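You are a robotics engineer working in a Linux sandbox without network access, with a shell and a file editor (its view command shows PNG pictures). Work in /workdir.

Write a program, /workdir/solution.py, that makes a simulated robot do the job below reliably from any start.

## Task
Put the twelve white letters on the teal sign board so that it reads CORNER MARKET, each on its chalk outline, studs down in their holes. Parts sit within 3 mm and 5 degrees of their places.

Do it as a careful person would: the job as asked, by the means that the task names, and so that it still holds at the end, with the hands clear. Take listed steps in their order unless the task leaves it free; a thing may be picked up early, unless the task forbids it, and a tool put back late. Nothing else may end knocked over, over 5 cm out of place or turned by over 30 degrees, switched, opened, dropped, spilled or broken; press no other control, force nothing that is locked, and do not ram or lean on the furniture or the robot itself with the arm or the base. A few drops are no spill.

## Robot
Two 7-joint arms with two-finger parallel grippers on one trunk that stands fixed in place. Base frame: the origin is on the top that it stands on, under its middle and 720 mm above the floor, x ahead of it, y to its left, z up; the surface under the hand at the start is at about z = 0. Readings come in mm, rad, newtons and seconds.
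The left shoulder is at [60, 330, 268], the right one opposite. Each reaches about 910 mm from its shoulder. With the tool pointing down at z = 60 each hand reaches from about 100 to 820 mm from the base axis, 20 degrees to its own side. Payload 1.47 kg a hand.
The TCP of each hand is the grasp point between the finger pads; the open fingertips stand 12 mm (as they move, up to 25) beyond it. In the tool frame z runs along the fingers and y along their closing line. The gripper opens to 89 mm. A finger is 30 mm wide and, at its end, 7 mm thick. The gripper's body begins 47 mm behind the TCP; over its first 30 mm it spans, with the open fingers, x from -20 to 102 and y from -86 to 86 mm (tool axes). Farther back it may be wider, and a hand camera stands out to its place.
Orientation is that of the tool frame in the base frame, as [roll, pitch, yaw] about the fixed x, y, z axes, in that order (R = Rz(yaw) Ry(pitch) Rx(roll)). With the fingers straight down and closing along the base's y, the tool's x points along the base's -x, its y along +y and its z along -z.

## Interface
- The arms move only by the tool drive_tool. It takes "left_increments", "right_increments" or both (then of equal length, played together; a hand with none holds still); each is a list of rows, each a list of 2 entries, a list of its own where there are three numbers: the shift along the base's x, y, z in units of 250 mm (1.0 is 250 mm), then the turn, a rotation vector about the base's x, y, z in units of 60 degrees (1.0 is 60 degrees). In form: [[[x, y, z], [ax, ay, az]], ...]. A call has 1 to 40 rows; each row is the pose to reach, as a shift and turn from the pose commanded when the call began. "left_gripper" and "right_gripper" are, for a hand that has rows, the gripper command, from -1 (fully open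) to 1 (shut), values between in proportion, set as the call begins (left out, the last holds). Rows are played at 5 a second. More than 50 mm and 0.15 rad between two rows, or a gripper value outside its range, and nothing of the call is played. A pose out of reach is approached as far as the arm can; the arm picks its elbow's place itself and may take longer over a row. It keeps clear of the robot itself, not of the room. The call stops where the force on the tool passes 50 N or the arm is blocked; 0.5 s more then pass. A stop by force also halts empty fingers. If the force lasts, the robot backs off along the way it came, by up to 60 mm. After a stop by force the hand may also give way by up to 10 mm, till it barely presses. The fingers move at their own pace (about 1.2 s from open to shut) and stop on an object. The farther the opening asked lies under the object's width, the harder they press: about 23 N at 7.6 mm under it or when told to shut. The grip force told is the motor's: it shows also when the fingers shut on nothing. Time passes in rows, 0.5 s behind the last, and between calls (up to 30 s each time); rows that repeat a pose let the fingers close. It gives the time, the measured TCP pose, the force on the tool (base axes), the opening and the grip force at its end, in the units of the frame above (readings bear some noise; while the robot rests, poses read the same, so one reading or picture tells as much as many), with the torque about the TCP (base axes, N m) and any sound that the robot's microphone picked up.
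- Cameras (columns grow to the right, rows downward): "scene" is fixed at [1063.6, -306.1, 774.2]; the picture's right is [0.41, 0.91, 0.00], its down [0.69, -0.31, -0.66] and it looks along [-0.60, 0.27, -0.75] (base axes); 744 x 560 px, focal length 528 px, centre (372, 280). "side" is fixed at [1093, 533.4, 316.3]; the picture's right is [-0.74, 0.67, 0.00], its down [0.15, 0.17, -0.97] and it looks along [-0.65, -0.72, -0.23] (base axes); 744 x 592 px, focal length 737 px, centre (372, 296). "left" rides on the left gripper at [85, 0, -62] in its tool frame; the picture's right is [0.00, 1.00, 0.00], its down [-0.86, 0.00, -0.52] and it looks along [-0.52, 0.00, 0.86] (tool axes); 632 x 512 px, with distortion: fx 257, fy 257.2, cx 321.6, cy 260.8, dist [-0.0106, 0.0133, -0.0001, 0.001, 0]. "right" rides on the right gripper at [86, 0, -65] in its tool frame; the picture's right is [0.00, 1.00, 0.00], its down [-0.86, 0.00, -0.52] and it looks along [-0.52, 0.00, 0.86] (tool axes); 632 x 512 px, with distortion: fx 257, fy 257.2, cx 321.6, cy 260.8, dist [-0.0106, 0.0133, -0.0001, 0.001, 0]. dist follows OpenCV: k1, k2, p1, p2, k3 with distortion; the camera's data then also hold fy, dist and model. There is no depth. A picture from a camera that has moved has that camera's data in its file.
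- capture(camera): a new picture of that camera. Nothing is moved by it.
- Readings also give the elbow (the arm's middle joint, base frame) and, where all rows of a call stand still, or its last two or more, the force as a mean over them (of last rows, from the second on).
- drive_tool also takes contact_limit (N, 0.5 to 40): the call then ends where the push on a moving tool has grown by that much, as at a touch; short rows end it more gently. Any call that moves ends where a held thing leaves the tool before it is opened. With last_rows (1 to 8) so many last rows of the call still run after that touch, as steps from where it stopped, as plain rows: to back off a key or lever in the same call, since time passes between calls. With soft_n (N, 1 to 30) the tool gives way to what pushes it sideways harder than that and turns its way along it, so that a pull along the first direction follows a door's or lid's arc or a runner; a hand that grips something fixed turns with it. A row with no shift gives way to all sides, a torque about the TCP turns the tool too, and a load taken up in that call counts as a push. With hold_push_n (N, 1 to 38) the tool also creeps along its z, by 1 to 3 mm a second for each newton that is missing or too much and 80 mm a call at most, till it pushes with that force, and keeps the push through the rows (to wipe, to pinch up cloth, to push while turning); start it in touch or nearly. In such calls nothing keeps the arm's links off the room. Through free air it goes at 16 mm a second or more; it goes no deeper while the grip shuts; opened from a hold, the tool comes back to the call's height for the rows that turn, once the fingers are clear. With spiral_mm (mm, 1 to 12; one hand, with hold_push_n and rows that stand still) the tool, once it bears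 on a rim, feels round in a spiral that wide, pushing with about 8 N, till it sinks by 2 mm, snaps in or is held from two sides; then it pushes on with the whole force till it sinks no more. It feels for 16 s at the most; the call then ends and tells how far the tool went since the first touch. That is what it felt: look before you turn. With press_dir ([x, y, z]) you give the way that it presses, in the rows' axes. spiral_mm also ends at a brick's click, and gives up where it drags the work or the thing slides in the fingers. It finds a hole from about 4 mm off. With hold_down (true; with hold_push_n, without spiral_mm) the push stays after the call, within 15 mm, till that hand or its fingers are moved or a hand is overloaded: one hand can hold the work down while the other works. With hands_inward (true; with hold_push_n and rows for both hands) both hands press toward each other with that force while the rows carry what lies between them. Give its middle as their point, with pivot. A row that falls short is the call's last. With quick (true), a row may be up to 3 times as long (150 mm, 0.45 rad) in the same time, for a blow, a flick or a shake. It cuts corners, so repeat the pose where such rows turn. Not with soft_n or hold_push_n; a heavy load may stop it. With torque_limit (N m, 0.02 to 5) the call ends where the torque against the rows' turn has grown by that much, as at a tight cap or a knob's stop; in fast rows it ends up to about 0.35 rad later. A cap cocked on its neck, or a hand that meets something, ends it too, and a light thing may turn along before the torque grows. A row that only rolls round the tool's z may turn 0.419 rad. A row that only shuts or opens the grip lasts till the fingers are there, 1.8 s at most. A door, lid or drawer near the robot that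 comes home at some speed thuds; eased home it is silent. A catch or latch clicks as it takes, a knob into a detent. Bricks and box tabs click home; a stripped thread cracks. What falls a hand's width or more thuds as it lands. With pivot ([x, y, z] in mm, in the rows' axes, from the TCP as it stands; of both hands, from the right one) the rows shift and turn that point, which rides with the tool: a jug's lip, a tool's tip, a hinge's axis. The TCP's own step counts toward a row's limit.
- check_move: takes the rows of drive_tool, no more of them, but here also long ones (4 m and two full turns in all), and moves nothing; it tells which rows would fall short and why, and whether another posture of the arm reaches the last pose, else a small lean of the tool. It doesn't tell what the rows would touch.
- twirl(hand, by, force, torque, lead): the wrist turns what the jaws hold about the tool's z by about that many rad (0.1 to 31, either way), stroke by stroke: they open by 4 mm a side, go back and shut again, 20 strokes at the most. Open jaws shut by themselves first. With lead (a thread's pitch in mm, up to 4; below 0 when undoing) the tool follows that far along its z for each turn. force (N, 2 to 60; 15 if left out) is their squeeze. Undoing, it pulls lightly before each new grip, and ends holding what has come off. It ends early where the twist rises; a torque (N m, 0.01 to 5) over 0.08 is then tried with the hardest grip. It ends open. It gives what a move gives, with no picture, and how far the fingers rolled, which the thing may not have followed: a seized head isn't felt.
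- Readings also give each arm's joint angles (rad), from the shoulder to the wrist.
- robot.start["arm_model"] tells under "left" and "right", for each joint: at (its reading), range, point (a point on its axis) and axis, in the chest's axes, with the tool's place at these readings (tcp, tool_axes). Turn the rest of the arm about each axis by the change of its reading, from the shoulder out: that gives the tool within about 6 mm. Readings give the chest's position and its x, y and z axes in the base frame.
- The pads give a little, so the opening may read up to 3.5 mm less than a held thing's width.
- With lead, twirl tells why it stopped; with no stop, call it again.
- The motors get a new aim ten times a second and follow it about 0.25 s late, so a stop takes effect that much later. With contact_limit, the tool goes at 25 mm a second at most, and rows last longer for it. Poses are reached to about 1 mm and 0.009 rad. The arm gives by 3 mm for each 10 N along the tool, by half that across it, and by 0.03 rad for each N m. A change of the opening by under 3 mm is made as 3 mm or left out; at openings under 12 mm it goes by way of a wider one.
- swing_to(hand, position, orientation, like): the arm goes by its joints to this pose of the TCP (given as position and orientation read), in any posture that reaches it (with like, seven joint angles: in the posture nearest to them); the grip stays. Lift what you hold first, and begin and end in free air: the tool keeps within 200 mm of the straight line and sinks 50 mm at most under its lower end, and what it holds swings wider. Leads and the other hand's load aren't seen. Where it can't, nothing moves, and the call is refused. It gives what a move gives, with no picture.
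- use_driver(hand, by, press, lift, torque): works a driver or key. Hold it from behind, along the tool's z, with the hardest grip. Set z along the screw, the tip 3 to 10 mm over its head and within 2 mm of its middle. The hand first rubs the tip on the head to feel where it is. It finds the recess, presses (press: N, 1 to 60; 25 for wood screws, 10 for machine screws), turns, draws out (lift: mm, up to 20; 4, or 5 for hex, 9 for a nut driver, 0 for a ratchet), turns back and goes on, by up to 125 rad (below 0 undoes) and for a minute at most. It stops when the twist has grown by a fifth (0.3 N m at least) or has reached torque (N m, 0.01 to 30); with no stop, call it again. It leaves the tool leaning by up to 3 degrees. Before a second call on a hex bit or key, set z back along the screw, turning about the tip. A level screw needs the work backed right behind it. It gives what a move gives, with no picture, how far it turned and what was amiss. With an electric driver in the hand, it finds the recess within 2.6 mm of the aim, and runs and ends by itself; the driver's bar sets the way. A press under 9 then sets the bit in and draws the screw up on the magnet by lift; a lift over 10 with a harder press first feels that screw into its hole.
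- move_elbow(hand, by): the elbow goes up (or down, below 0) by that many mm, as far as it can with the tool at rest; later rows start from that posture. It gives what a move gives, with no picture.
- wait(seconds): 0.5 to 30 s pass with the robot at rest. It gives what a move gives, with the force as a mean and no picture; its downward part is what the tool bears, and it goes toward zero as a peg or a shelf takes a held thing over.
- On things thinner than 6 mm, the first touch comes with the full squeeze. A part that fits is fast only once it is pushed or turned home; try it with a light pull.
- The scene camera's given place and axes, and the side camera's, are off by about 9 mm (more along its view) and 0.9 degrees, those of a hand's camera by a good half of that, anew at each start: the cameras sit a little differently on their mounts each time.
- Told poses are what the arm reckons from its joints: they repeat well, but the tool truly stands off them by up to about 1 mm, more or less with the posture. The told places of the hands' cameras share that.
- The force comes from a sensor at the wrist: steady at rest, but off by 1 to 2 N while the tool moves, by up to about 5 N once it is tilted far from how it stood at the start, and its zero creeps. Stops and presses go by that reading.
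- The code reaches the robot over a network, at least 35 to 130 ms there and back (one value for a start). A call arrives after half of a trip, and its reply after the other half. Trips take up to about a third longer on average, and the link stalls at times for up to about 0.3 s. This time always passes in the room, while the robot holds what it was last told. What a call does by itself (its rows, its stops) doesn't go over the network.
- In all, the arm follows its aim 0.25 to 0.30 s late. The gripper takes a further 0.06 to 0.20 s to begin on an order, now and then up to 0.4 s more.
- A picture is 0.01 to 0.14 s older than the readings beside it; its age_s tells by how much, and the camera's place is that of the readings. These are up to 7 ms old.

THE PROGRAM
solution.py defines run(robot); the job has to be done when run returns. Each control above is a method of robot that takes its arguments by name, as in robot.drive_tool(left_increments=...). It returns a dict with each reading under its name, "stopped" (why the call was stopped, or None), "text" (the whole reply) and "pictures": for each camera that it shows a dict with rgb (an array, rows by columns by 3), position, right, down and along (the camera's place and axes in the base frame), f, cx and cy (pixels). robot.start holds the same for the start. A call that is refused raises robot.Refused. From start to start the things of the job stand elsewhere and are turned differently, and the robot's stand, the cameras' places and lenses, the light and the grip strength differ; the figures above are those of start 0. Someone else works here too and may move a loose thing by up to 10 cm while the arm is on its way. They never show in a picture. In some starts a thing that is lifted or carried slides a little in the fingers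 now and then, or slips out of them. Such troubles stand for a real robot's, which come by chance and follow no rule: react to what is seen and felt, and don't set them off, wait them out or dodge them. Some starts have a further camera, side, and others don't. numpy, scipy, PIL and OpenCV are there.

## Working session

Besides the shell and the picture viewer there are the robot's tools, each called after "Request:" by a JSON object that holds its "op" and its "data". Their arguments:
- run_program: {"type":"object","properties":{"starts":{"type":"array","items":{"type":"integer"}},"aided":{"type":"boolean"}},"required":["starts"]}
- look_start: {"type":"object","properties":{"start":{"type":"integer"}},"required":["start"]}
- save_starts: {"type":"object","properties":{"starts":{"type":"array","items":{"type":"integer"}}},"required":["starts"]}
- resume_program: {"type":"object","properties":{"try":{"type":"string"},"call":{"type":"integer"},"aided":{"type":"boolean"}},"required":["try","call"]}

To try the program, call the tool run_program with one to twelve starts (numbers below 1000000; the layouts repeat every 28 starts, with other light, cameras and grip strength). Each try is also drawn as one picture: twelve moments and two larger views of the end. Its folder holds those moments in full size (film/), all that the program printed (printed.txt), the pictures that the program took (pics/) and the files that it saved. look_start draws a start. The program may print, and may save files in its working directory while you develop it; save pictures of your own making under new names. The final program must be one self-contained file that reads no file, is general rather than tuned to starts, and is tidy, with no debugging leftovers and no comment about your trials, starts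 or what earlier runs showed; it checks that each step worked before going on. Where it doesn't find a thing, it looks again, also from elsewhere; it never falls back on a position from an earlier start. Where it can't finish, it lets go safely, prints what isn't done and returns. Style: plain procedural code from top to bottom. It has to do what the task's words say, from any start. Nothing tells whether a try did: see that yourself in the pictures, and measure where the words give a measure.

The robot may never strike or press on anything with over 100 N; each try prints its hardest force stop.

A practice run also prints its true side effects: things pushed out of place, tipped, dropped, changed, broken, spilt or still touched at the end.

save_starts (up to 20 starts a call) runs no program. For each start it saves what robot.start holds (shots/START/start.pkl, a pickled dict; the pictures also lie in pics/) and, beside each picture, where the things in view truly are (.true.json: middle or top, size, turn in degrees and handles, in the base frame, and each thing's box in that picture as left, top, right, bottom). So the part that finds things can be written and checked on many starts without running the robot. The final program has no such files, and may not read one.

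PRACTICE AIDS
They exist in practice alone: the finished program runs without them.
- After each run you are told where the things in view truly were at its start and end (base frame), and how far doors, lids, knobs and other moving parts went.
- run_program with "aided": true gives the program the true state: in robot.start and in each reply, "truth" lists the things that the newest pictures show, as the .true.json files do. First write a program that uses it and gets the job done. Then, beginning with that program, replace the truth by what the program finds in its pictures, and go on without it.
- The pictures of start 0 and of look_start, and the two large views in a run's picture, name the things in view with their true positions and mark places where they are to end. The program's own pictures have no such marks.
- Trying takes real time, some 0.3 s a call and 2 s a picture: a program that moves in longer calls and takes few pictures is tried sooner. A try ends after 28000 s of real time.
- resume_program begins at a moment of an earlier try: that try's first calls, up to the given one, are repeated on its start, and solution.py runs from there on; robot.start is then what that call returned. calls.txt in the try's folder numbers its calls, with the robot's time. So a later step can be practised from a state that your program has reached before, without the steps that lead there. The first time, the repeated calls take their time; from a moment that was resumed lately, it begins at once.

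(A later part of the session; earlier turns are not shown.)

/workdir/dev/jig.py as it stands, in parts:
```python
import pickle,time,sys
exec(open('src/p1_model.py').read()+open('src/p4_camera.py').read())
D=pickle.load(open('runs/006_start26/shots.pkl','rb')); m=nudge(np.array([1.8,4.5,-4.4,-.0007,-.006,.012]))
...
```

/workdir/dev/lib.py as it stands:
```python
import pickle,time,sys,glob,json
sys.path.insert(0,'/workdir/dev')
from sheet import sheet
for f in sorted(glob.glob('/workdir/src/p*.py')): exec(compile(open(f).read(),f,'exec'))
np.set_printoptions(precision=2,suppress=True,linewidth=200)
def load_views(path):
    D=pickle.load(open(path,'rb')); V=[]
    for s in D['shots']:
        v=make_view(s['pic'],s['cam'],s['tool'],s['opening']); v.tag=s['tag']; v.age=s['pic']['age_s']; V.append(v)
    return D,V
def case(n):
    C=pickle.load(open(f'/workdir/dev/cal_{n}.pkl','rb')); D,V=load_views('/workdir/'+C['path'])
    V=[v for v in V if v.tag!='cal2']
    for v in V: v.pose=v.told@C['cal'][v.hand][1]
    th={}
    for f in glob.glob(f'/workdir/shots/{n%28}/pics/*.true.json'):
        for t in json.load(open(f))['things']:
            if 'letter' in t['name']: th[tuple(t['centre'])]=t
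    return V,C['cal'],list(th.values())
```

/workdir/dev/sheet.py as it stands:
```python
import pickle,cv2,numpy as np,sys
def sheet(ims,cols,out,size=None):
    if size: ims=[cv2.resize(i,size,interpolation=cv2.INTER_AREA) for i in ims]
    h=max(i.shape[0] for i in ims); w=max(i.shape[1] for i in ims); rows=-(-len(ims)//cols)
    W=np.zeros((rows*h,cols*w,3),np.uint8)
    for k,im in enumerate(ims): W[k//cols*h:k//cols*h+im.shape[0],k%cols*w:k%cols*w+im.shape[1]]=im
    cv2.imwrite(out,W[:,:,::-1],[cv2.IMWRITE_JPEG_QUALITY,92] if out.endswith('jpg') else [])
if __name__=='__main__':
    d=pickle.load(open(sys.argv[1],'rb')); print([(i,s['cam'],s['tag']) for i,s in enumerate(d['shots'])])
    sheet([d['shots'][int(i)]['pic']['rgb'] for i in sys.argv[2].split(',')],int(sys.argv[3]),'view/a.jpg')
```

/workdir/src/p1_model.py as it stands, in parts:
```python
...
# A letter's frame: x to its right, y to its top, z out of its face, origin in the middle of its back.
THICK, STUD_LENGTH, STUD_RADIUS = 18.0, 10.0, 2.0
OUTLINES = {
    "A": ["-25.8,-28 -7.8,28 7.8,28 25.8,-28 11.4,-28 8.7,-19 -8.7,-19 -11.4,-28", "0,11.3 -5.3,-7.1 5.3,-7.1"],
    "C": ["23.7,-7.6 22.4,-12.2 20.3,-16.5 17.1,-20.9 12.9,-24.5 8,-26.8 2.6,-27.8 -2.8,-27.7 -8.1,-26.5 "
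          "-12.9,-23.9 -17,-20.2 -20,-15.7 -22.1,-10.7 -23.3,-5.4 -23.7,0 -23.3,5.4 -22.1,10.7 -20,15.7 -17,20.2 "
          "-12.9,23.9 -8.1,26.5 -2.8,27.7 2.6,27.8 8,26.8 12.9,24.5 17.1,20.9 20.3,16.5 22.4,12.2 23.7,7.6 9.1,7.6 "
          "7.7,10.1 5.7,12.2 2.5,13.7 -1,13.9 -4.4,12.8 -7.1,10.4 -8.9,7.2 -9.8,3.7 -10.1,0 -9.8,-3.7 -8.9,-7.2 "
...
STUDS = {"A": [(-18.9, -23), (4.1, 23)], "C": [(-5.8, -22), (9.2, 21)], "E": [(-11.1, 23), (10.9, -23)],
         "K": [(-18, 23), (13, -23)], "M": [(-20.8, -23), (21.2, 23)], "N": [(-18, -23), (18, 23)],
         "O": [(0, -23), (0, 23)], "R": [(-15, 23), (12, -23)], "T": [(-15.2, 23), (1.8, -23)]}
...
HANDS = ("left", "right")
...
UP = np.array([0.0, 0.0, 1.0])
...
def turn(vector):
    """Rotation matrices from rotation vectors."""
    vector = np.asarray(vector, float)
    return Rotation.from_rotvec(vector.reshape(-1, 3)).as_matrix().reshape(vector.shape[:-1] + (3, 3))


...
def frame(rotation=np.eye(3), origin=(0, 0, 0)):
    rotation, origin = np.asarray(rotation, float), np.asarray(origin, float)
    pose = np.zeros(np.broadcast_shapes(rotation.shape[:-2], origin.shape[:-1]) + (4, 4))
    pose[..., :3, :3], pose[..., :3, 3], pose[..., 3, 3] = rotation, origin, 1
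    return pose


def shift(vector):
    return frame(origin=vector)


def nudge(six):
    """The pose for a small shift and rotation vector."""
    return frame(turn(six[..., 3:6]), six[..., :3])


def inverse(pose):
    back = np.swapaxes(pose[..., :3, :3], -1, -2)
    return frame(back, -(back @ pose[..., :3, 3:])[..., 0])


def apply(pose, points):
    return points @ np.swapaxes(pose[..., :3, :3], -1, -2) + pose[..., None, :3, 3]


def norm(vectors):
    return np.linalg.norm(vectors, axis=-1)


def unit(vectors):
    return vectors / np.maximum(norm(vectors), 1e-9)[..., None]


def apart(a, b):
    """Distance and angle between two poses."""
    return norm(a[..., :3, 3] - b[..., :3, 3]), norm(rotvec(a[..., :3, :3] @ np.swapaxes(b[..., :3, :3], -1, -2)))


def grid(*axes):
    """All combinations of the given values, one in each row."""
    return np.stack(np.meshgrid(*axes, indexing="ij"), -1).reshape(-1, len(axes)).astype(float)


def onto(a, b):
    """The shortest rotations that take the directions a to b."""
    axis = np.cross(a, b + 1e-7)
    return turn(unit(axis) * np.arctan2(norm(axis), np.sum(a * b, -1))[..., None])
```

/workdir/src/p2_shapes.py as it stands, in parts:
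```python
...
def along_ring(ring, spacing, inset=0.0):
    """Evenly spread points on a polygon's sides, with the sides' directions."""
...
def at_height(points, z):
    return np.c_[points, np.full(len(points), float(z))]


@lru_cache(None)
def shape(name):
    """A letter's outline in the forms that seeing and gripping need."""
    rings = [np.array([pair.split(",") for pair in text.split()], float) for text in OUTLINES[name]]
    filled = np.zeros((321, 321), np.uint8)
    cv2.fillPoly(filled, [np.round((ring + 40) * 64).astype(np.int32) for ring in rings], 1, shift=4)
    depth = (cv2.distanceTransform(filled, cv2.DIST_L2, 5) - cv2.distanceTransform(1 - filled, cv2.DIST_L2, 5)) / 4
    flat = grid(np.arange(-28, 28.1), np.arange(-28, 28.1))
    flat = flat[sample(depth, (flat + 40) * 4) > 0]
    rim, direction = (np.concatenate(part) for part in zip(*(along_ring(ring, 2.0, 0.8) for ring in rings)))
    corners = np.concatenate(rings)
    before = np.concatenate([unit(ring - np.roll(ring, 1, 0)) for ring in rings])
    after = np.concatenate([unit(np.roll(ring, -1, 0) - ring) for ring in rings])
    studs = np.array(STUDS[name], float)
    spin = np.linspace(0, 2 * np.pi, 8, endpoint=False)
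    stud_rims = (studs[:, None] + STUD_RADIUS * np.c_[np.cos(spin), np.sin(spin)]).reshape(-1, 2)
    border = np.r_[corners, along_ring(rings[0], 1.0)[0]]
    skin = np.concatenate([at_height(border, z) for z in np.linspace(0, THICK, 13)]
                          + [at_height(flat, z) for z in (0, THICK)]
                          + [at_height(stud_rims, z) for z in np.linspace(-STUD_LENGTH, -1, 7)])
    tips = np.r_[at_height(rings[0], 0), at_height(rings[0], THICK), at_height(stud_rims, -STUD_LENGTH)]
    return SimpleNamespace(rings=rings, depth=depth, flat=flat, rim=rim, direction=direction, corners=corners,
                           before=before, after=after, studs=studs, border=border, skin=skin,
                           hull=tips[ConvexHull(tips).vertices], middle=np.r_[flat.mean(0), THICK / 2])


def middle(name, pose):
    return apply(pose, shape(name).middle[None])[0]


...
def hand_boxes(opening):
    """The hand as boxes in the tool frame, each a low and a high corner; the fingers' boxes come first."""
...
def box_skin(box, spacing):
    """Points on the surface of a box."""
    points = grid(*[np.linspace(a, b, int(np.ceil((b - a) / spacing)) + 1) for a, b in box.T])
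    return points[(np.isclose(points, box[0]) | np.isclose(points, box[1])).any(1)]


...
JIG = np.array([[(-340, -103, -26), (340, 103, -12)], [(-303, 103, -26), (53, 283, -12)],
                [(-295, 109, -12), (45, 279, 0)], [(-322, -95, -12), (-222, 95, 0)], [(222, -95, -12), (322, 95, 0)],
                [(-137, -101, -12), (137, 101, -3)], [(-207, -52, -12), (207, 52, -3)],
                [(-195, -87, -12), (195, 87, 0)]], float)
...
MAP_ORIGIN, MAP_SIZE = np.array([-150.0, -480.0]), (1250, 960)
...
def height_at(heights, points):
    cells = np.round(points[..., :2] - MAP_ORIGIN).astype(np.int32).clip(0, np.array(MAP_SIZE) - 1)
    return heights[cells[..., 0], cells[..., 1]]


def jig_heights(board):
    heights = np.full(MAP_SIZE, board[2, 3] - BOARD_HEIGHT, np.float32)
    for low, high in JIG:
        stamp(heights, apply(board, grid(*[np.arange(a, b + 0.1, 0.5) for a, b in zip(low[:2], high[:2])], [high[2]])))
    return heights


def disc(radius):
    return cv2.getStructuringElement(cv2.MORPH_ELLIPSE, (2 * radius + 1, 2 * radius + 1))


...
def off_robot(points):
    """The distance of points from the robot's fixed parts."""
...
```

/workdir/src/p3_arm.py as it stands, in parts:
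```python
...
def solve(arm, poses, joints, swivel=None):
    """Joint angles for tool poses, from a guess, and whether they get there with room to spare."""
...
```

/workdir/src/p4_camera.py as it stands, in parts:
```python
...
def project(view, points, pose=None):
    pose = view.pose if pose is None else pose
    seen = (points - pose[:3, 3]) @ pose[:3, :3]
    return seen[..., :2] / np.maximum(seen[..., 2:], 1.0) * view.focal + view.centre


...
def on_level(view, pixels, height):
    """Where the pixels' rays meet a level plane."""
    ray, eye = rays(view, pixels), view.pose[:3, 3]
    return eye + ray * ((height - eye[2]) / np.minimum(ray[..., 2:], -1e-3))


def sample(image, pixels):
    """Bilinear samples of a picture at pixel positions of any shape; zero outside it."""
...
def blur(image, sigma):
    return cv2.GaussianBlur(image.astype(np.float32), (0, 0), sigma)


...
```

View /workdir/view/a.jpg

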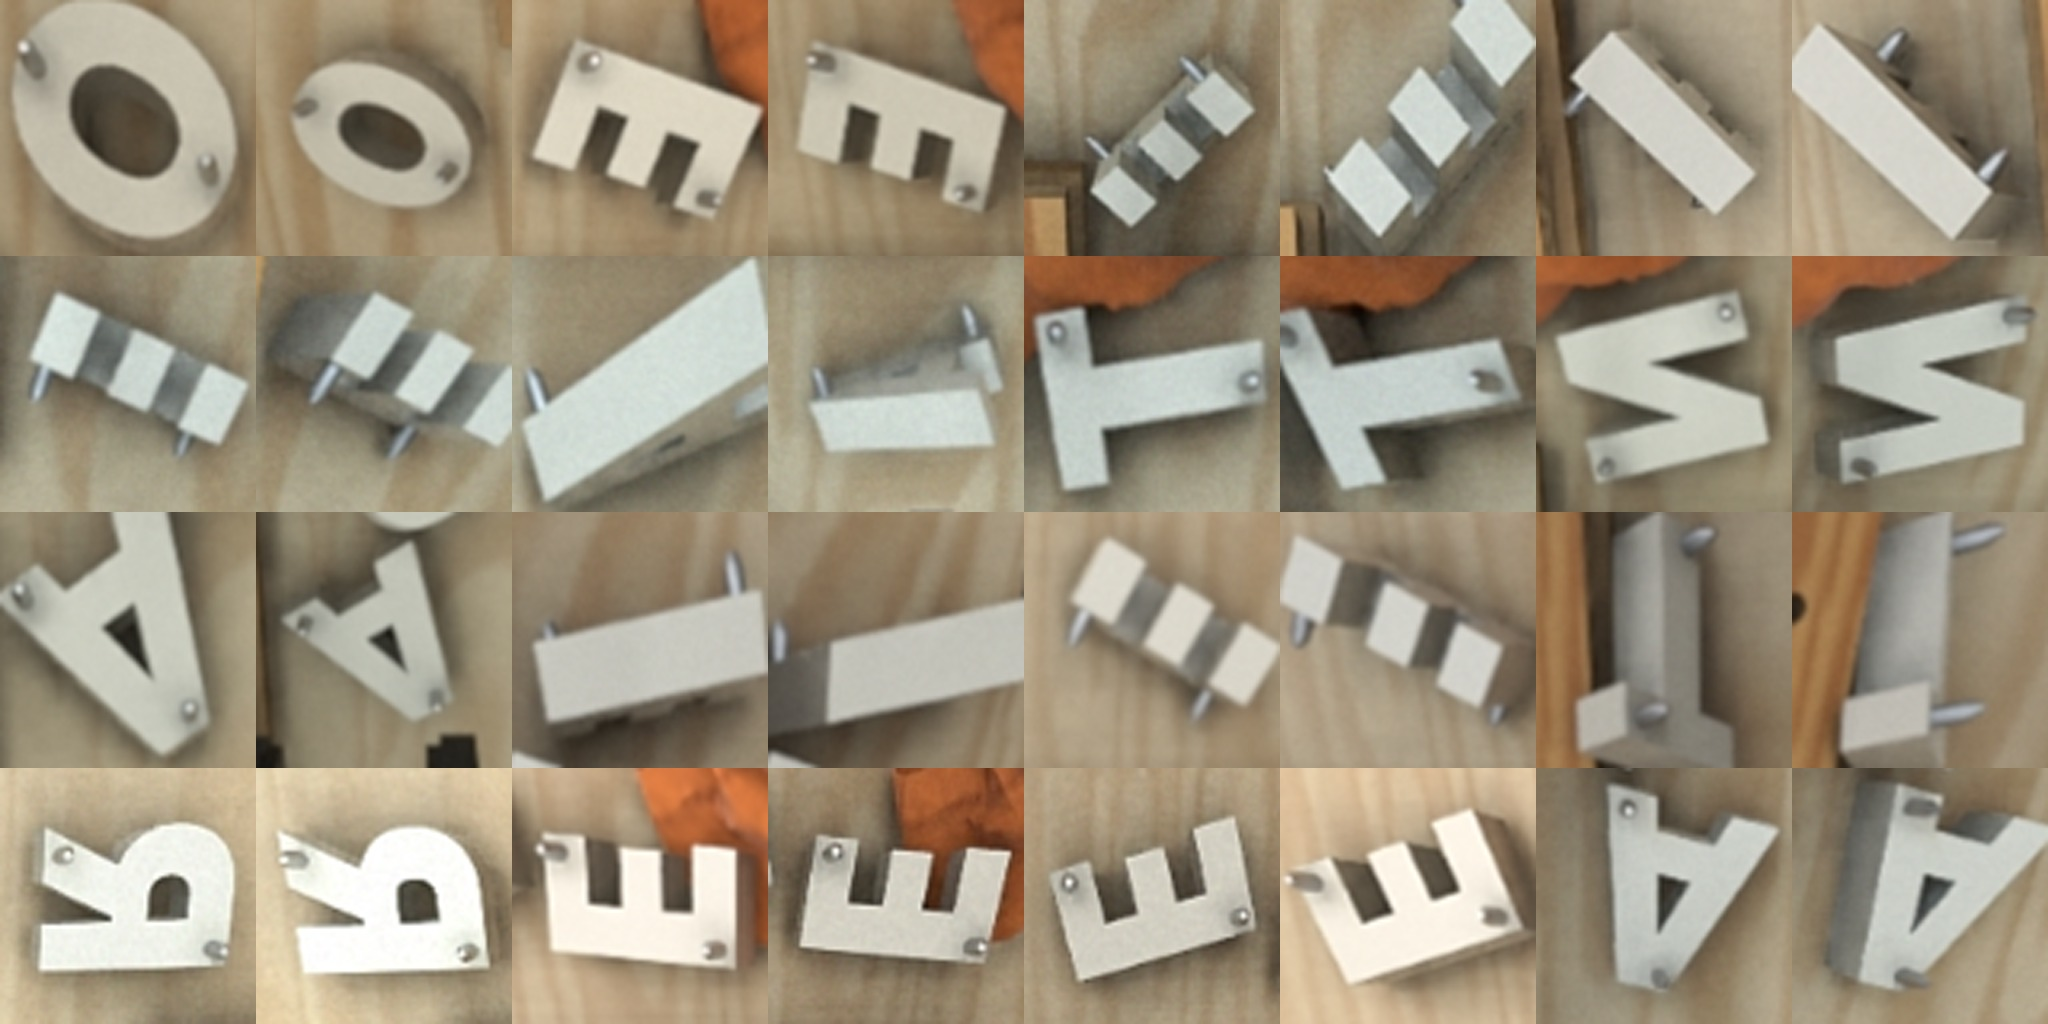

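```bash
cd /workdir; python3 - <<'E'
s=open('src/p2_shapes.py').read()
a=s.index('@lru_cache(None)\ndef shape(name)'); b=s.index('def middle(name')
s=s[:a]+'''@lru_cache(None)
def shape(name):
    """A letter's outline in the forms that seeing and gripping need."""
    rings = [np.array([pair.split(",") for pair in text.split()], float) for text in OUTLINES[name]]
    filled = np.zeros((321, 321), np.uint8)
    cv2.fillPoly(filled, [np.round((ring + 40) * 64).astype(np.int32) for ring in rings], 1, shift=4)
    depth = (cv2.distanceTransform(filled, cv2.DIST_L2, 5) - cv2.distanceTransform(1 - filled, cv2.DIST_L2, 5)) / 4
    flat = grid(np.arange(-28, 28.1), np.arange(-28, 28.1))
    flat = flat[sample(depth, (flat + 40) * 4) > 0]
    studs = np.array(STUDS[name], float)
    spin = np.linspace(0, 2 * np.pi, 8, endpoint=False)
    circle = np.c_[np.cos(spin), np.sin(spin)]
    pins = np.concatenate([at_height((studs[:, None] + radius * circle).reshape(-1, 2), z) for z, radius in STUD_PROFILE])
    border, direction = (np.concatenate(part) for part in zip(*(along_ring(ring, 1.0) for ring in rings)))
    levels = np.linspace(0, THICK, 13)
    body = np.concatenate([at_height(border, z) for z in levels] + [at_height(flat, z) for z in (0, THICK)])
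    normals = np.concatenate([outward(direction)] * len(levels) + [np.tile(s * UP, (len(flat), 1)) for s in (-1, 1)])
    tips = np.r_[at_height(rings[0], 0), at_height(rings[0], THICK), pins]
    return SimpleNamespace(rings=rings, depth=depth, flat=flat, studs=studs, pins=pins, body=body, normals=normals,
                           skin=np.r_[body, pins], hull=tips[ConvexHull(tips).vertices],
                           middle=np.r_[flat.mean(0), THICK / 2])


'''+s[b:]
s=s.replace('''@lru_cache(None)
def shape(name):''','''def outward(directions):
    """The normals of the walls that run in these directions."""
    return np.c_[-directions[:, 1], directions[:, 0], np.zeros(len(directions))]


@lru_cache(None)
def shape(name):''')
open('src/p2_shapes.py','w').write(s)
s=open('src/p1_model.py').read()
s=s.replace("THICK, STUD_LENGTH, STUD_RADIUS = 18.0, 10.0, 2.0","THICK, STUD_LENGTH = 18.0, 10.0\nSTUD_PROFILE = [(-1, 2.5), (-2.5, 2.5), (-4, 2.5), (-5.5, 2.3), (-7, 2.0), (-8.5, 1.6), (-10, 1.1)]  # height, radius")
open('src/p1_model.py','w').write(s)
E
cat > src/p5_fit.py <<'E'


# ---------------------------------------------------------------- fitting a letter's shape to pictures

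def chroma(rgb):
    """How warm each pixel is; where red is overexposed, it is judged by green."""
    soft = blur(rgb, 0.7) + 3
    red = np.where(soft[..., 0] > 252, np.maximum(soft[..., 0], 1.09 * soft[..., 1]), soft[..., 0])
    return np.log(red / soft[..., 2])


def prepare(view, neutral):
    """Add to a view its layers: brightness, warmth and how much each pixel looks like a letter."""
    warmth, soft = chroma(view.rgb) - neutral, blur(view.rgb, 0.6)
    level = np.percentile(soft[:300, :, 1], 80)
    white = np.clip((0.2 - warmth) / 0.12, 0, 1) * np.clip((warmth + 0.3) / 0.15, 0, 1)
    white *= np.clip(soft[..., 1] / level / 0.1 - 2, 0, 1)
    view.layers = np.dstack([soft[..., 1], soft[..., 0] - np.exp(neutral) * soft[..., 2], white * level,
                             view.inside * level]).astype(np.float32) / np.float32(level)
    return view


def spans(eye, ray, boxes):
    """Where lines from the eye enter and leave boxes."""
    ray = np.where(np.abs(ray) < 1e-6, 1e-6, ray)[..., None, :]
    low, high = (boxes[:, 0] - eye[..., None, :]) / ray, (boxes[:, 1] - eye[..., None, :]) / ray
    first, last = np.minimum(low, high), np.maximum(low, high)
    return (np.maximum(np.maximum(first[..., 0], first[..., 1]), np.maximum(first[..., 2], 0)),
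            np.minimum(np.minimum(last[..., 0], last[..., 1]), last[..., 2]))


def behind_boxes(pose, boxes, eye, points):
    """Whether boxes, given in a frame, hide the points."""
    eye, points = apply(inverse(pose), eye[None])[0], apply(inverse(pose), points)
    first, last = spans(eye, unit(points - eye), boxes)
    return (np.minimum(last, norm(points - eye)[..., None] - 1) > first).any(-1)


def pierced(name, eye, points, beyond=-0.6):
    """Whether the lines from the eye to the points, all in a letter's frame, pass through its body."""
    ray = unit(points - eye)
    first, last = spans(eye, ray, np.array([[(-26.5, -28, 0), (26.5, 28, THICK)]]))
    last = np.minimum(last, norm(points - eye)[..., None] + beyond)
    steps = first + (last - first) * np.linspace(0, 1, 9)
    pixels = (eye[..., None, :2] + 40) * 4 + steps[..., None] * (ray[..., None, :2] * 4)
    return (sample(shape(name).depth, pixels) > 0.35).any(-1) & (last > first)[..., 0]


def hidden(view, points, board, letters):
    """Whether the hand, the jig or other letters hide the points in a view."""
    eye = view.pose[:3, 3]
    covered = behind_boxes(view.tool, hand_boxes(view.opening), eye, points) | behind_boxes(board, JIG, eye, points)
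    for letter in letters:
        if norm(letter.pose[:3, 3] - points.reshape(-1, 3)[0]) < 130:
            back = inverse(letter.pose)
            covered |= pierced(letter.name, apply(back, eye[None])[0], apply(back, points))
    return covered


@lru_cache(None)
def edges(name, spacing):
    """Points on a letter's edges, with each edge's direction and the normals of the two faces that meet in it."""
    parts = []
    for ring in shape(name).rings:
        points, direction = along_ring(ring, spacing, 1.0)
        if len(ring) > 15:
            points, direction = (part[::max(1, round(spacing / 4))] for part in (points, direction))
        for z, side in ((0, -1), (THICK, 1)):
            parts.append((at_height(points, z), at_height(direction, 0), outward(direction),
                          np.tile(side * UP, (len(points), 1))))
        before, after = outward(unit(ring - np.roll(ring, 1, 0))), outward(unit(np.roll(ring, -1, 0) - ring))
        sharp = np.sum(before * after, 1) < 0.8
        for i, z in enumerate(np.linspace(2, THICK - 2, round(15 / spacing))):
            keep = sharp | (i % 3 == 1)
            parts.append((at_height(ring[keep], z), np.tile(UP, (keep.sum(), 1)), before[keep], after[keep]))
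    return [np.concatenate(part) for part in zip(*parts)]


def seen_edges(name, poses, view, spacing, board, letters):
    """Per pose and edge point: whether it shows, whether the letter lies on each side of it, and how sure it is."""
    points, direction, first, second = edges(name, spacing)
    eye = apply(inverse(poses), view.pose[None, :3, 3])
    ray = unit(points - eye)
    facing = [-np.sum(ray * normal, -1) for normal in (first, second)]
    shows = ((facing[0] * facing[1] < 0) | (np.sum(first * second, -1) < 0.8)) & (np.maximum(*facing) > 0)
    world = apply(poses, points)
    shows &= ~pierced(name, eye, points) & (sample(view.layers, project(view, world))[..., 3] > 0.99)
    shows[shows] = ~hidden(view, world[shows], board, letters) if shows.any() else []
    aside = 1.5 * unit(np.cross(direction, ray))
    lit = [(poses[:, 2, :3] @ normal.T) * (cosine > 0.1) for normal, cosine in zip((first, second), facing)]
    return SimpleNamespace(shows=shows, sides=[pierced(name, eye, points + s * aside, 200) for s in (-1, 1)],
                           sure=np.clip(0.35 + np.maximum(*lit), 0.35, 1))


def search_edges(name, poses, view, seen, spacing, reach):
    """For the edge points that show: how far off the picture's edge lies, how clear it is, and the pose's effect."""
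    points, direction = edges(name, spacing)[:2]
    which, index = np.nonzero(seen.shows)
    world = apply(poses, points)[which, index]
    sight = world - view.pose[:3, 3]
    aside = unit(np.cross((direction @ np.swapaxes(poses[:, :3, :3], 1, 2))[which, index], sight))
    pixels = project(view, world)
    across = project(view, world + aside) - pixels
    step = max(0.6, reach / 6) / np.clip(np.median(norm(across)), 1, 1.6) if len(which) else 1
    offsets = np.arange(-np.ceil(reach / step) - 2, np.ceil(reach / step) + 2.1) * step
    values = sample(view.layers, pixels[:, None] + offsets[:, None] * across[:, None])
    change = values[:, 2:, :2] - values[:, :-2, :2]
    slope = np.sqrt(change[..., 0] ** 2 + (1.5 * change[..., 1]) ** 2) / min(1, 2 * step / 2.5)
    left, peak, right = slope[:, :-2], slope[:, 1:-1], slope[:, 2:]
    offset = offsets[2:-2] + step * np.clip((right - left) / np.maximum(4 * peak - 2 * left - 2 * right, 1e-6), -0.5, 0.5)
    clear = peak ** 2 / (peak ** 2 + 0.09 ** 2) * (peak >= np.maximum(left, right))
    for side, white in zip(seen.sides, (values[:, :-4, 2], values[:, 4:, 2])):
        clear *= np.where(side[which, index, None], 0.3 + 0.7 * white, 1 - 0.4 * white)
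    best = np.argmax(clear * np.exp(-2 * (offset / reach) ** 2), 1)
    offset, clear = (np.take_along_axis(part, best[:, None], 1)[:, 0] for part in (offset, clear))
    lever = world - apply(poses, shape(name).middle[None])[which, 0]
    return which, offset, clear, seen.sure[which, index], np.c_[aside, np.cross(lever, aside)]


def fit_edges(name, poses, views, reaches, spacing, board, letters=()):
    """Move poses of a letter till its edges lie on those in the pictures; returns them with their scores."""
    stiffness = np.diag([1.0] * 3 + [500.0] * 3) * 0.3
    for turn_no, reach in enumerate(reaches):
        if turn_no % 4 == 0:
            seen = [seen_edges(name, poses, view, spacing, board, letters) for view in views]
        found = [search_edges(name, poses, view, known, spacing, reach) for view, known in zip(views, seen)]
        which, offset, clear, sure, effect = (np.concatenate(part) for part in zip(*found))
        member = (which == np.arange(len(poses))[:, None]).astype(np.float32)
        rest = offset
        for _ in range(3):
            weight = member * (clear * sure / (1 + (3 * rest / reach) ** 2))
            normal = (weight @ (effect[:, :, None] * effect[:, None]).reshape(-1, 36)).reshape(-1, 6, 6) + stiffness
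            change = np.linalg.solve(normal, (weight @ (effect * offset[:, None]))[..., None])[..., 0]
            rest = offset - np.sum(effect * change[which], 1)
        centres = shift(apply(poses, shape(name).middle[None])[:, 0])
        poses = centres @ nudge(change) @ inverse(centres) @ poses
    support = clear * np.exp(-(rest / max(0.8, reach / 2.5)) ** 2)
    return poses, member @ (support - 0.35 * sure) * spacing / len(views), member @ (support * sure) / (member @ sure + 1)
E
cat > src/p6_find.py <<'E'


# ---------------------------------------------------------------- finding letters on the table

CELL = 3.0  # the spacing of the plan view
WINDOW = grid(*[np.arange(-13, 14) * CELL] * 2)
WINDOW = WINDOW[norm(WINDOW) < 42]


@lru_cache(None)
def plan_views(name):
    """A letter in attitudes all over the sphere, and for each what it should show from above."""
    form, count = shape(name), 140
    heights, spin = np.linspace(1, -1, count), np.arange(count) * 2.39996
    ups = np.c_[np.sqrt(1 - heights[:, None] ** 2) * np.c_[np.cos(spin), np.sin(spin)], heights]
    sides = unit(ConvexHull(form.rings[0]).equations[:, :2])
    ups = np.r_[ups, at_height(-sides[::1 + len(sides) // 10], 0)]
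    attitudes, patterns = frame(onto(ups, UP)) @ shift((0, 0, -THICK / 2)), []
    for attitude in attitudes:
        points = apply(attitude, form.body)
        order = np.argsort(points[:, 2])
        columns, rows = np.round(points[order, :2] / 1.5 + 32).astype(int).T
        lit = np.zeros((65, 65), np.float32)
        lit[rows, columns] = 1 + np.clip(1.6 * form.normals[order] @ attitude[2, :3], 0, 1)
        body = blur(lit > 0, 1.0)
        pattern = np.dstack([body, blur(np.maximum(lit - 1, 0), 1.0), np.clip(blur(body, 2.5) - body, 0, 1)])
        patterns.append(sample(pattern, WINDOW / 1.5 + 32))
    return attitudes, np.array(patterns)


def whiteness(cell, views, places):
    """How surely something white stands at these places of the table, judged by all views that show them."""
    ground = height_at(cell.ground, places)
    points = np.stack([np.concatenate([places, (ground + z)[..., None]], -1) for z in np.arange(6, 50, 5.0)])
    total, count = np.zeros(points.shape[:-1]), np.zeros(points.shape[:-1])
    for view in views:
        layers = sample(view.open, project(view, points))
        total += layers[..., 0]
        count += layers[..., 1]
    return ((total / (count + 0.05)) ** 2).max(0)


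def mask_view(view):
    """Add to a view its whiteness, less what the hand covers, with that mask."""
    mask = view.inside.astype(np.float32)
    for box in hand_boxes(view.opening):
        corners = apply(view.tool, box_skin(box, 20.0))
        corners = corners[(corners - view.pose[:3, 3]) @ view.pose[:3, 2] > 10]
        if len(corners):
            cv2.fillConvexPoly(mask, cv2.convexHull(project(view, corners).astype(np.int32)), 0)
    mask = cv2.erode(mask, disc(4))
    view.open = np.dstack([view.layers[..., 2] * mask, mask])
    return view


def views_of(views, point, count):
    """The views that show a point best, from directions that differ."""
    around = point + 25 * grid((-1, 0, 1), (-1, 0, 1), (0,))
    worth = np.array([sample(view.open, project(view, around))[:, 1].mean() ** 3 for view in views])
    sights = np.array([view.pose[:3, 3] - point for view in views])
    worth *= (200 / norm(sights)) ** 2 * (unit(sights)[:, 2] > 0.6)
    chosen = []
    while len(chosen) < count and worth.max() > 0.08:
        chosen.append(worth.argmax())
        worth *= np.clip(norm(unit(sights) - unit(sights[chosen[-1]])) / 0.5, 0, 1)
    return [views[i] for i in chosen]


def stud_contrast(cell, name, pose, views, letters):
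    """How plainly the studs that should show at this pose do show, from -1 to 1 for each."""
    total = 0.0
    for view in views:
        axis = np.array([(x, y, z) for x, y in STUDS[name] for z in (-4, -6, -8)])
        points, eye = apply(pose, axis), view.pose[:3, 3]
        shows = ~pierced(name, apply(inverse(pose), eye[None])[0], axis) & ~hidden(view, points, cell.board, letters)
        aside = unit(np.cross(pose[:3, 2] + 1e-3, points - eye))
        values = sample(view.layers, project(view, points[:, None] + np.linspace(-4, 4, 9)[:, None] * aside[:, None]))
        shows &= values[..., 3].min(1) > 0.99
        standing_out = [norm((values[:, 2:7, :2] - values[:, [end], :2]) * [1, 1.5]) for end in (0, -1)]
        total += np.clip(np.minimum(*standing_out).max(1) / 0.1 - 1.1, -1, 1) @ shows
    return total / 3 / len(views)


def rest_gap(cell, name, poses):
    """How far a letter floats over the table or the jig; studs may sink into the holes of the racks and the board."""
    points = apply(poses, np.r_[shape(name).body[::7], shape(name).pins[::3]])
    ground = height_at(cell.ground, points)
    gaps = points[..., 2] - ground
    pins = len(shape(name).pins[::3])
    plugged = (poses[:, 2, 2] > 0.97) & (ground[:, -pins:] > cell.board[2, 3] - 2).all(1)
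    return np.where(plugged, gaps[:, :-pins].min(1), np.percentile(gaps, 0.3, axis=1))


def guesses(cell, views, spot, names):
    """Likely poses of each letter near a spot, from how the place looks from above."""
    half = 22
    places = spot + grid(*[np.arange(-half, half + 1) * CELL] * 2).reshape(2 * half + 1, -1, 2)
    plan = (whiteness(cell, views, places) * unexplained(cell, places)).astype(np.float32).T
    shifts = grid(*[np.arange(-21, 22, 3.5)] * 2)
    shifts = shifts[norm(shifts) < 22]
    spins = turn(np.outer(np.arange(30) * np.pi / 15, UP))
    patches = sample(plan, ((WINDOW @ np.swapaxes(spins[:, :2, :2], 1, 2))[:, None] + shifts[:, None]) / CELL + half)
    found = {}
    for name in names:
        attitudes, patterns = plan_views(name)
        body, lit, around = np.moveaxis(patterns, -1, 0)
        scores = patches.reshape(-1, len(WINDOW)) @ (0.5 * (body + lit) - around).T - (0.12 * body + 0.38 * lit).sum(1)
        scores = scores.reshape(len(spins), len(shifts), -1)
        places, scores = scores.argmax(1), scores.max(1)
        spin, attitude = np.unravel_index(np.argsort(-scores, None)[:400], scores.shape)
        poses = frame(spins[spin], at_height(spot + shifts[places[spin, attitude]], 0)) @ attitudes[attitude]
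        keep = distinct(poses, 16, 0.45)
        poses = poses[keep]
        poses[:, 2, 3] -= rest_gap(cell, name, poses)
        found[name] = poses, scores[spin, attitude][keep]
    return found


def distinct(poses, count, angle):
    """The indices of the first poses that differ from all before them."""
    left, chosen = np.ones(len(poses), bool), []
    while left.any() and len(chosen) < count:
        chosen.append(left.argmax())
        distance, turned = apart(poses, poses[chosen[-1]])
        left &= (turned > angle) | (distance > 25 * angle)
    return chosen


def unexplained(cell, places):
    """Whether the places lie clear of the letters known so far and of the robot."""
    free = off_robot(np.concatenate([places, np.full(places.shape[:-1] + (1,), 20.0)], -1)) > 18
    for letter in cell.letters:
        if letter is not cell.held:
            taken = np.zeros((121, 121), np.uint8)
            taken[tuple(np.round(shape(letter.name).skin @ letter.pose[:2, :3].T + 60).astype(int).T[::-1])] = 1
            free &= sample(cv2.dilate(taken, disc(3)), places - letter.pose[:2, 3] + 60) == 0
    return free


def flipped(poses):
    """The poses, followed by those that are turned over about the letter's x and y."""
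    centre = shift((0, 0, THICK / 2))
    return np.concatenate([poses] + [poses @ centre @ frame(turn(axis)) @ inverse(centre) for axis in np.pi * np.eye(3)[:2]])


def recognise(cell, views, spot, names):
    """The letters, with poses and scores, that explain what the views show at a spot; the best comes first."""
    views = views_of(views, np.r_[spot, 20], 4)
    if len(views) < 2:
        return []
    found = guesses(cell, views, spot, names)
    best = max(scores.max() for _, scores in found.values())
    rough = {}
    for name, (poses, scores) in found.items():
        if scores.max() > 0.6 * best:
            rough[name] = fit_edges(name, poses[scores > 0.6 * best], views, (7, 6, 5, 4, 4, 3), 6.0, cell.board, cell.letters)
    best = max([scores.max() for _, scores, _ in rough.values()], default=0)
    results = []
    for name, (poses, scores, _) in rough.items():
        order = [i for i in np.argsort(-scores) if scores[i] > 0.65 * best]
        if order:
            poses = flipped(poses[order][distinct(poses[order], 3, 0.15)])
            poses = poses[distinct(poses, 9, 0.15)]
            poses, scores, shares = fit_edges(name, poses, views, (4, 3, 2.5, 2, 2, 1.5), 3.0, cell.board, cell.letters)
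            for pose, score, share, gap in zip(poses, scores, shares, rest_gap(cell, name, poses)):
                studs = stud_contrast(cell, name, pose, views, cell.letters)
                score += 15 * studs - 5 * np.clip(-gap - 3, 0, 8) - 2 * np.clip(gap - 3, 0, 6)
                results.append(SimpleNamespace(name=name, pose=pose, score=score, share=share, gap=gap, studs=studs))
    return sorted(results, key=lambda letter: -letter.score)
E
cat >> dev/lib.py <<'E'
def table_chroma(views,ground):
    out=[]
    for v in views:
        px=grid(np.arange(4,630,4),np.arange(4,290,4)); P=on_level(v,px,0)
        ok=(height_at(ground,P)<6)&(P[:,0]>120)&(P[:,0]<790)&(abs(P[:,1])<380)
        out.append(sample(chroma(v.rgb),px[ok]))
    return np.median(np.concatenate(out))-.22
def setup(n):
    V,cal,T=case(n); board=cal['left'][0].copy(); board[:3,3]=(cal['left'][0][:3,3]+cal['right'][0][:3,3])/2
    cell=SimpleNamespace(board=board,ground=jig_heights(board),letters=[],held=None,clutter=np.zeros(MAP_SIZE,np.float32))
    for h in HANDS:
        W=[v for v in V if v.hand==h]; c=table_chroma(W,cell.ground)
        for v in W: mask_view(prepare(v,c))
    return cell,V,T
def draw(cell,l,v,half=55,zoom=2.4):
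    q=project(v,middle(l.name,l.pose)); half=half*250/norm(v.pose[:3,3]-l.pose[:3,3]); zoom=256/2/half
    M=np.array([[zoom,0,128-zoom*q[0]],[0,zoom,128-zoom*q[1]]]); im=cv2.warpAffine(v.rgb,M,(256,256),flags=cv2.INTER_CUBIC).clip(0,255).astype(np.uint8)
    s=seen_edges(l.name,l.pose[None],v,3.,cell.board,[k for k in cell.letters if k is not l]); P=edges(l.name,3.)[0][s.shows[0]]
    for p in project(v,apply(l.pose,P))@M[:,:2].T+M[:,2]: cv2.circle(im,tuple((p*16).astype(int)),12,(255,0,0),-1,cv2.LINE_AA,4)
    for p in project(v,apply(l.pose,at_height(np.array(STUDS[l.name]),-10)))@M[:,:2].T+M[:,2]: cv2.circle(im,tuple((p*16).astype(int)),30,(0,0,255),-1,cv2.LINE_AA,4)
    return im
def describe(l):
    c=apply(l.pose,np.array([[0,0,4.]]))[0]
    return c,np.degrees(np.arctan2(l.pose[1,0],l.pose[0,0])),np.degrees(np.arccos(np.clip(l.pose[2,2],-1,1)))
E
cat > dev/t4.py <<'E'
exec(open('/workdir/dev/lib.py').read())
for n in map(int,sys.argv[1].split(',')):
    cell,V,T=setup(n); ims=[]
    for t in T:
        t0=time.time(); spot=np.array(t['centre'][:2])+np.random.RandomState(1).randn(2)*5
        R=recognise(cell,V,spot,list(OUTLINES)); 
        if not R: print(n,t['name'],'none'); continue
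        l=R[0]; c,y,ti=describe(l)
        oth=[r for r in R if r.name!=l.name or (apart(r.pose,l.pose)[1]>.3 and not(l.name in 'NO' and r.pose[:3,2]@l.pose[:3,2]>.95))]
        ok=l.name.lower()==t['name'][4] and norm(c-t['centre'])<4 and abs(ti-t['tilt'])<6
        print(n,t['name'][4],t['tilt'],'OK ' if ok else 'BAD',l.name,(c-t['centre']).round(1),'%.0f %.0f'%((y-t['yaw']+180)%360-180,ti-t['tilt']),'sc %.0f sh %.2f gap %.1f st %.1f'%(l.score,l.share,l.gap,l.studs),'| next',*[(r.name,round(r.score)) for r in oth[:2]],'%.1fs'%(time.time()-t0))
        if not ok or len(sys.argv)>2: ims+=[draw(cell,l,v) for v in (views_of(V,np.r_[spot,20],4)*2)[:4]]
    if ims: sheet(ims,8,'view/a.jpg')
E
python3 dev/t4.py 32 all
```

```text
32 c 0 OK  C [-0.5 -0.7 -0.4] -0 0 sc 134 sh 0.70 gap -0.9 st 0.0 | next ('C', 120) ('C', 85) 1.5s
32 o 0 BAD O [-0.2 -1.  15.1] 160 43 sc 2 sh 0.22 gap 0.4 st 0.0 | next ('O', 0) 0.7s
32 r 4 OK  R [-0.8 -0.7 -0.5] -0 1 sc 86 sh 0.71 gap -0.9 st 0.0 | next ('R', 9) ('R', 3) 0.6s
32 n 0 OK  N [-0.9 -0.4 -0.6] 180 2 sc 88 sh 0.64 gap -0.4 st 0.0 | next ('N', 19) ('N', 19) 0.5s
32 e 90 OK  E [-1.5 -0.5 -0.7] -100 -1 sc 145 sh 0.68 gap -0.8 st 1.8 | next ('E', 108) ('E', 68) 0.8s
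32 cut r letter none
32 m 15 OK  M [-0.6 -0.8 -0.8] 0 -1 sc 138 sh 0.66 gap -0.3 st -0.0 | next ('M', 121) ('M', 26) 0.7s
32 a 14 OK  A [-0.6 -0.4  0.1] -1 -1 sc 133 sh 0.69 gap -0.3 st -0.0 | next ('A', 113) ('A', -65) 0.8s
32 r 29 OK  R [-0.2 -0.3 -0.3] -0 -0 sc 31 sh 0.67 gap -0.2 st 0.0 | next ('E', 8) ('E', 7) 0.5s
32 k 3 OK  K [-1.1  0.2  0. ] 0 0 sc 158 sh 0.73 gap -0.4 st -0.1 | next ('K', 136) ('K', -19) 0.7s
32 e 90 BAD M [10.2 -1.7 10.4] -117 -14 sc 9 sh 0.31 gap -5.6 st -0.3 | next ('M', 6) ('M', -9) 0.5s
32 t 129 OK  T [-0.5 -0.8 -0. ] 0 -1 sc 93 sh 0.55 gap -2.9 st 1.9 | next ('T', 24) ('T', -33) 0.7s
```

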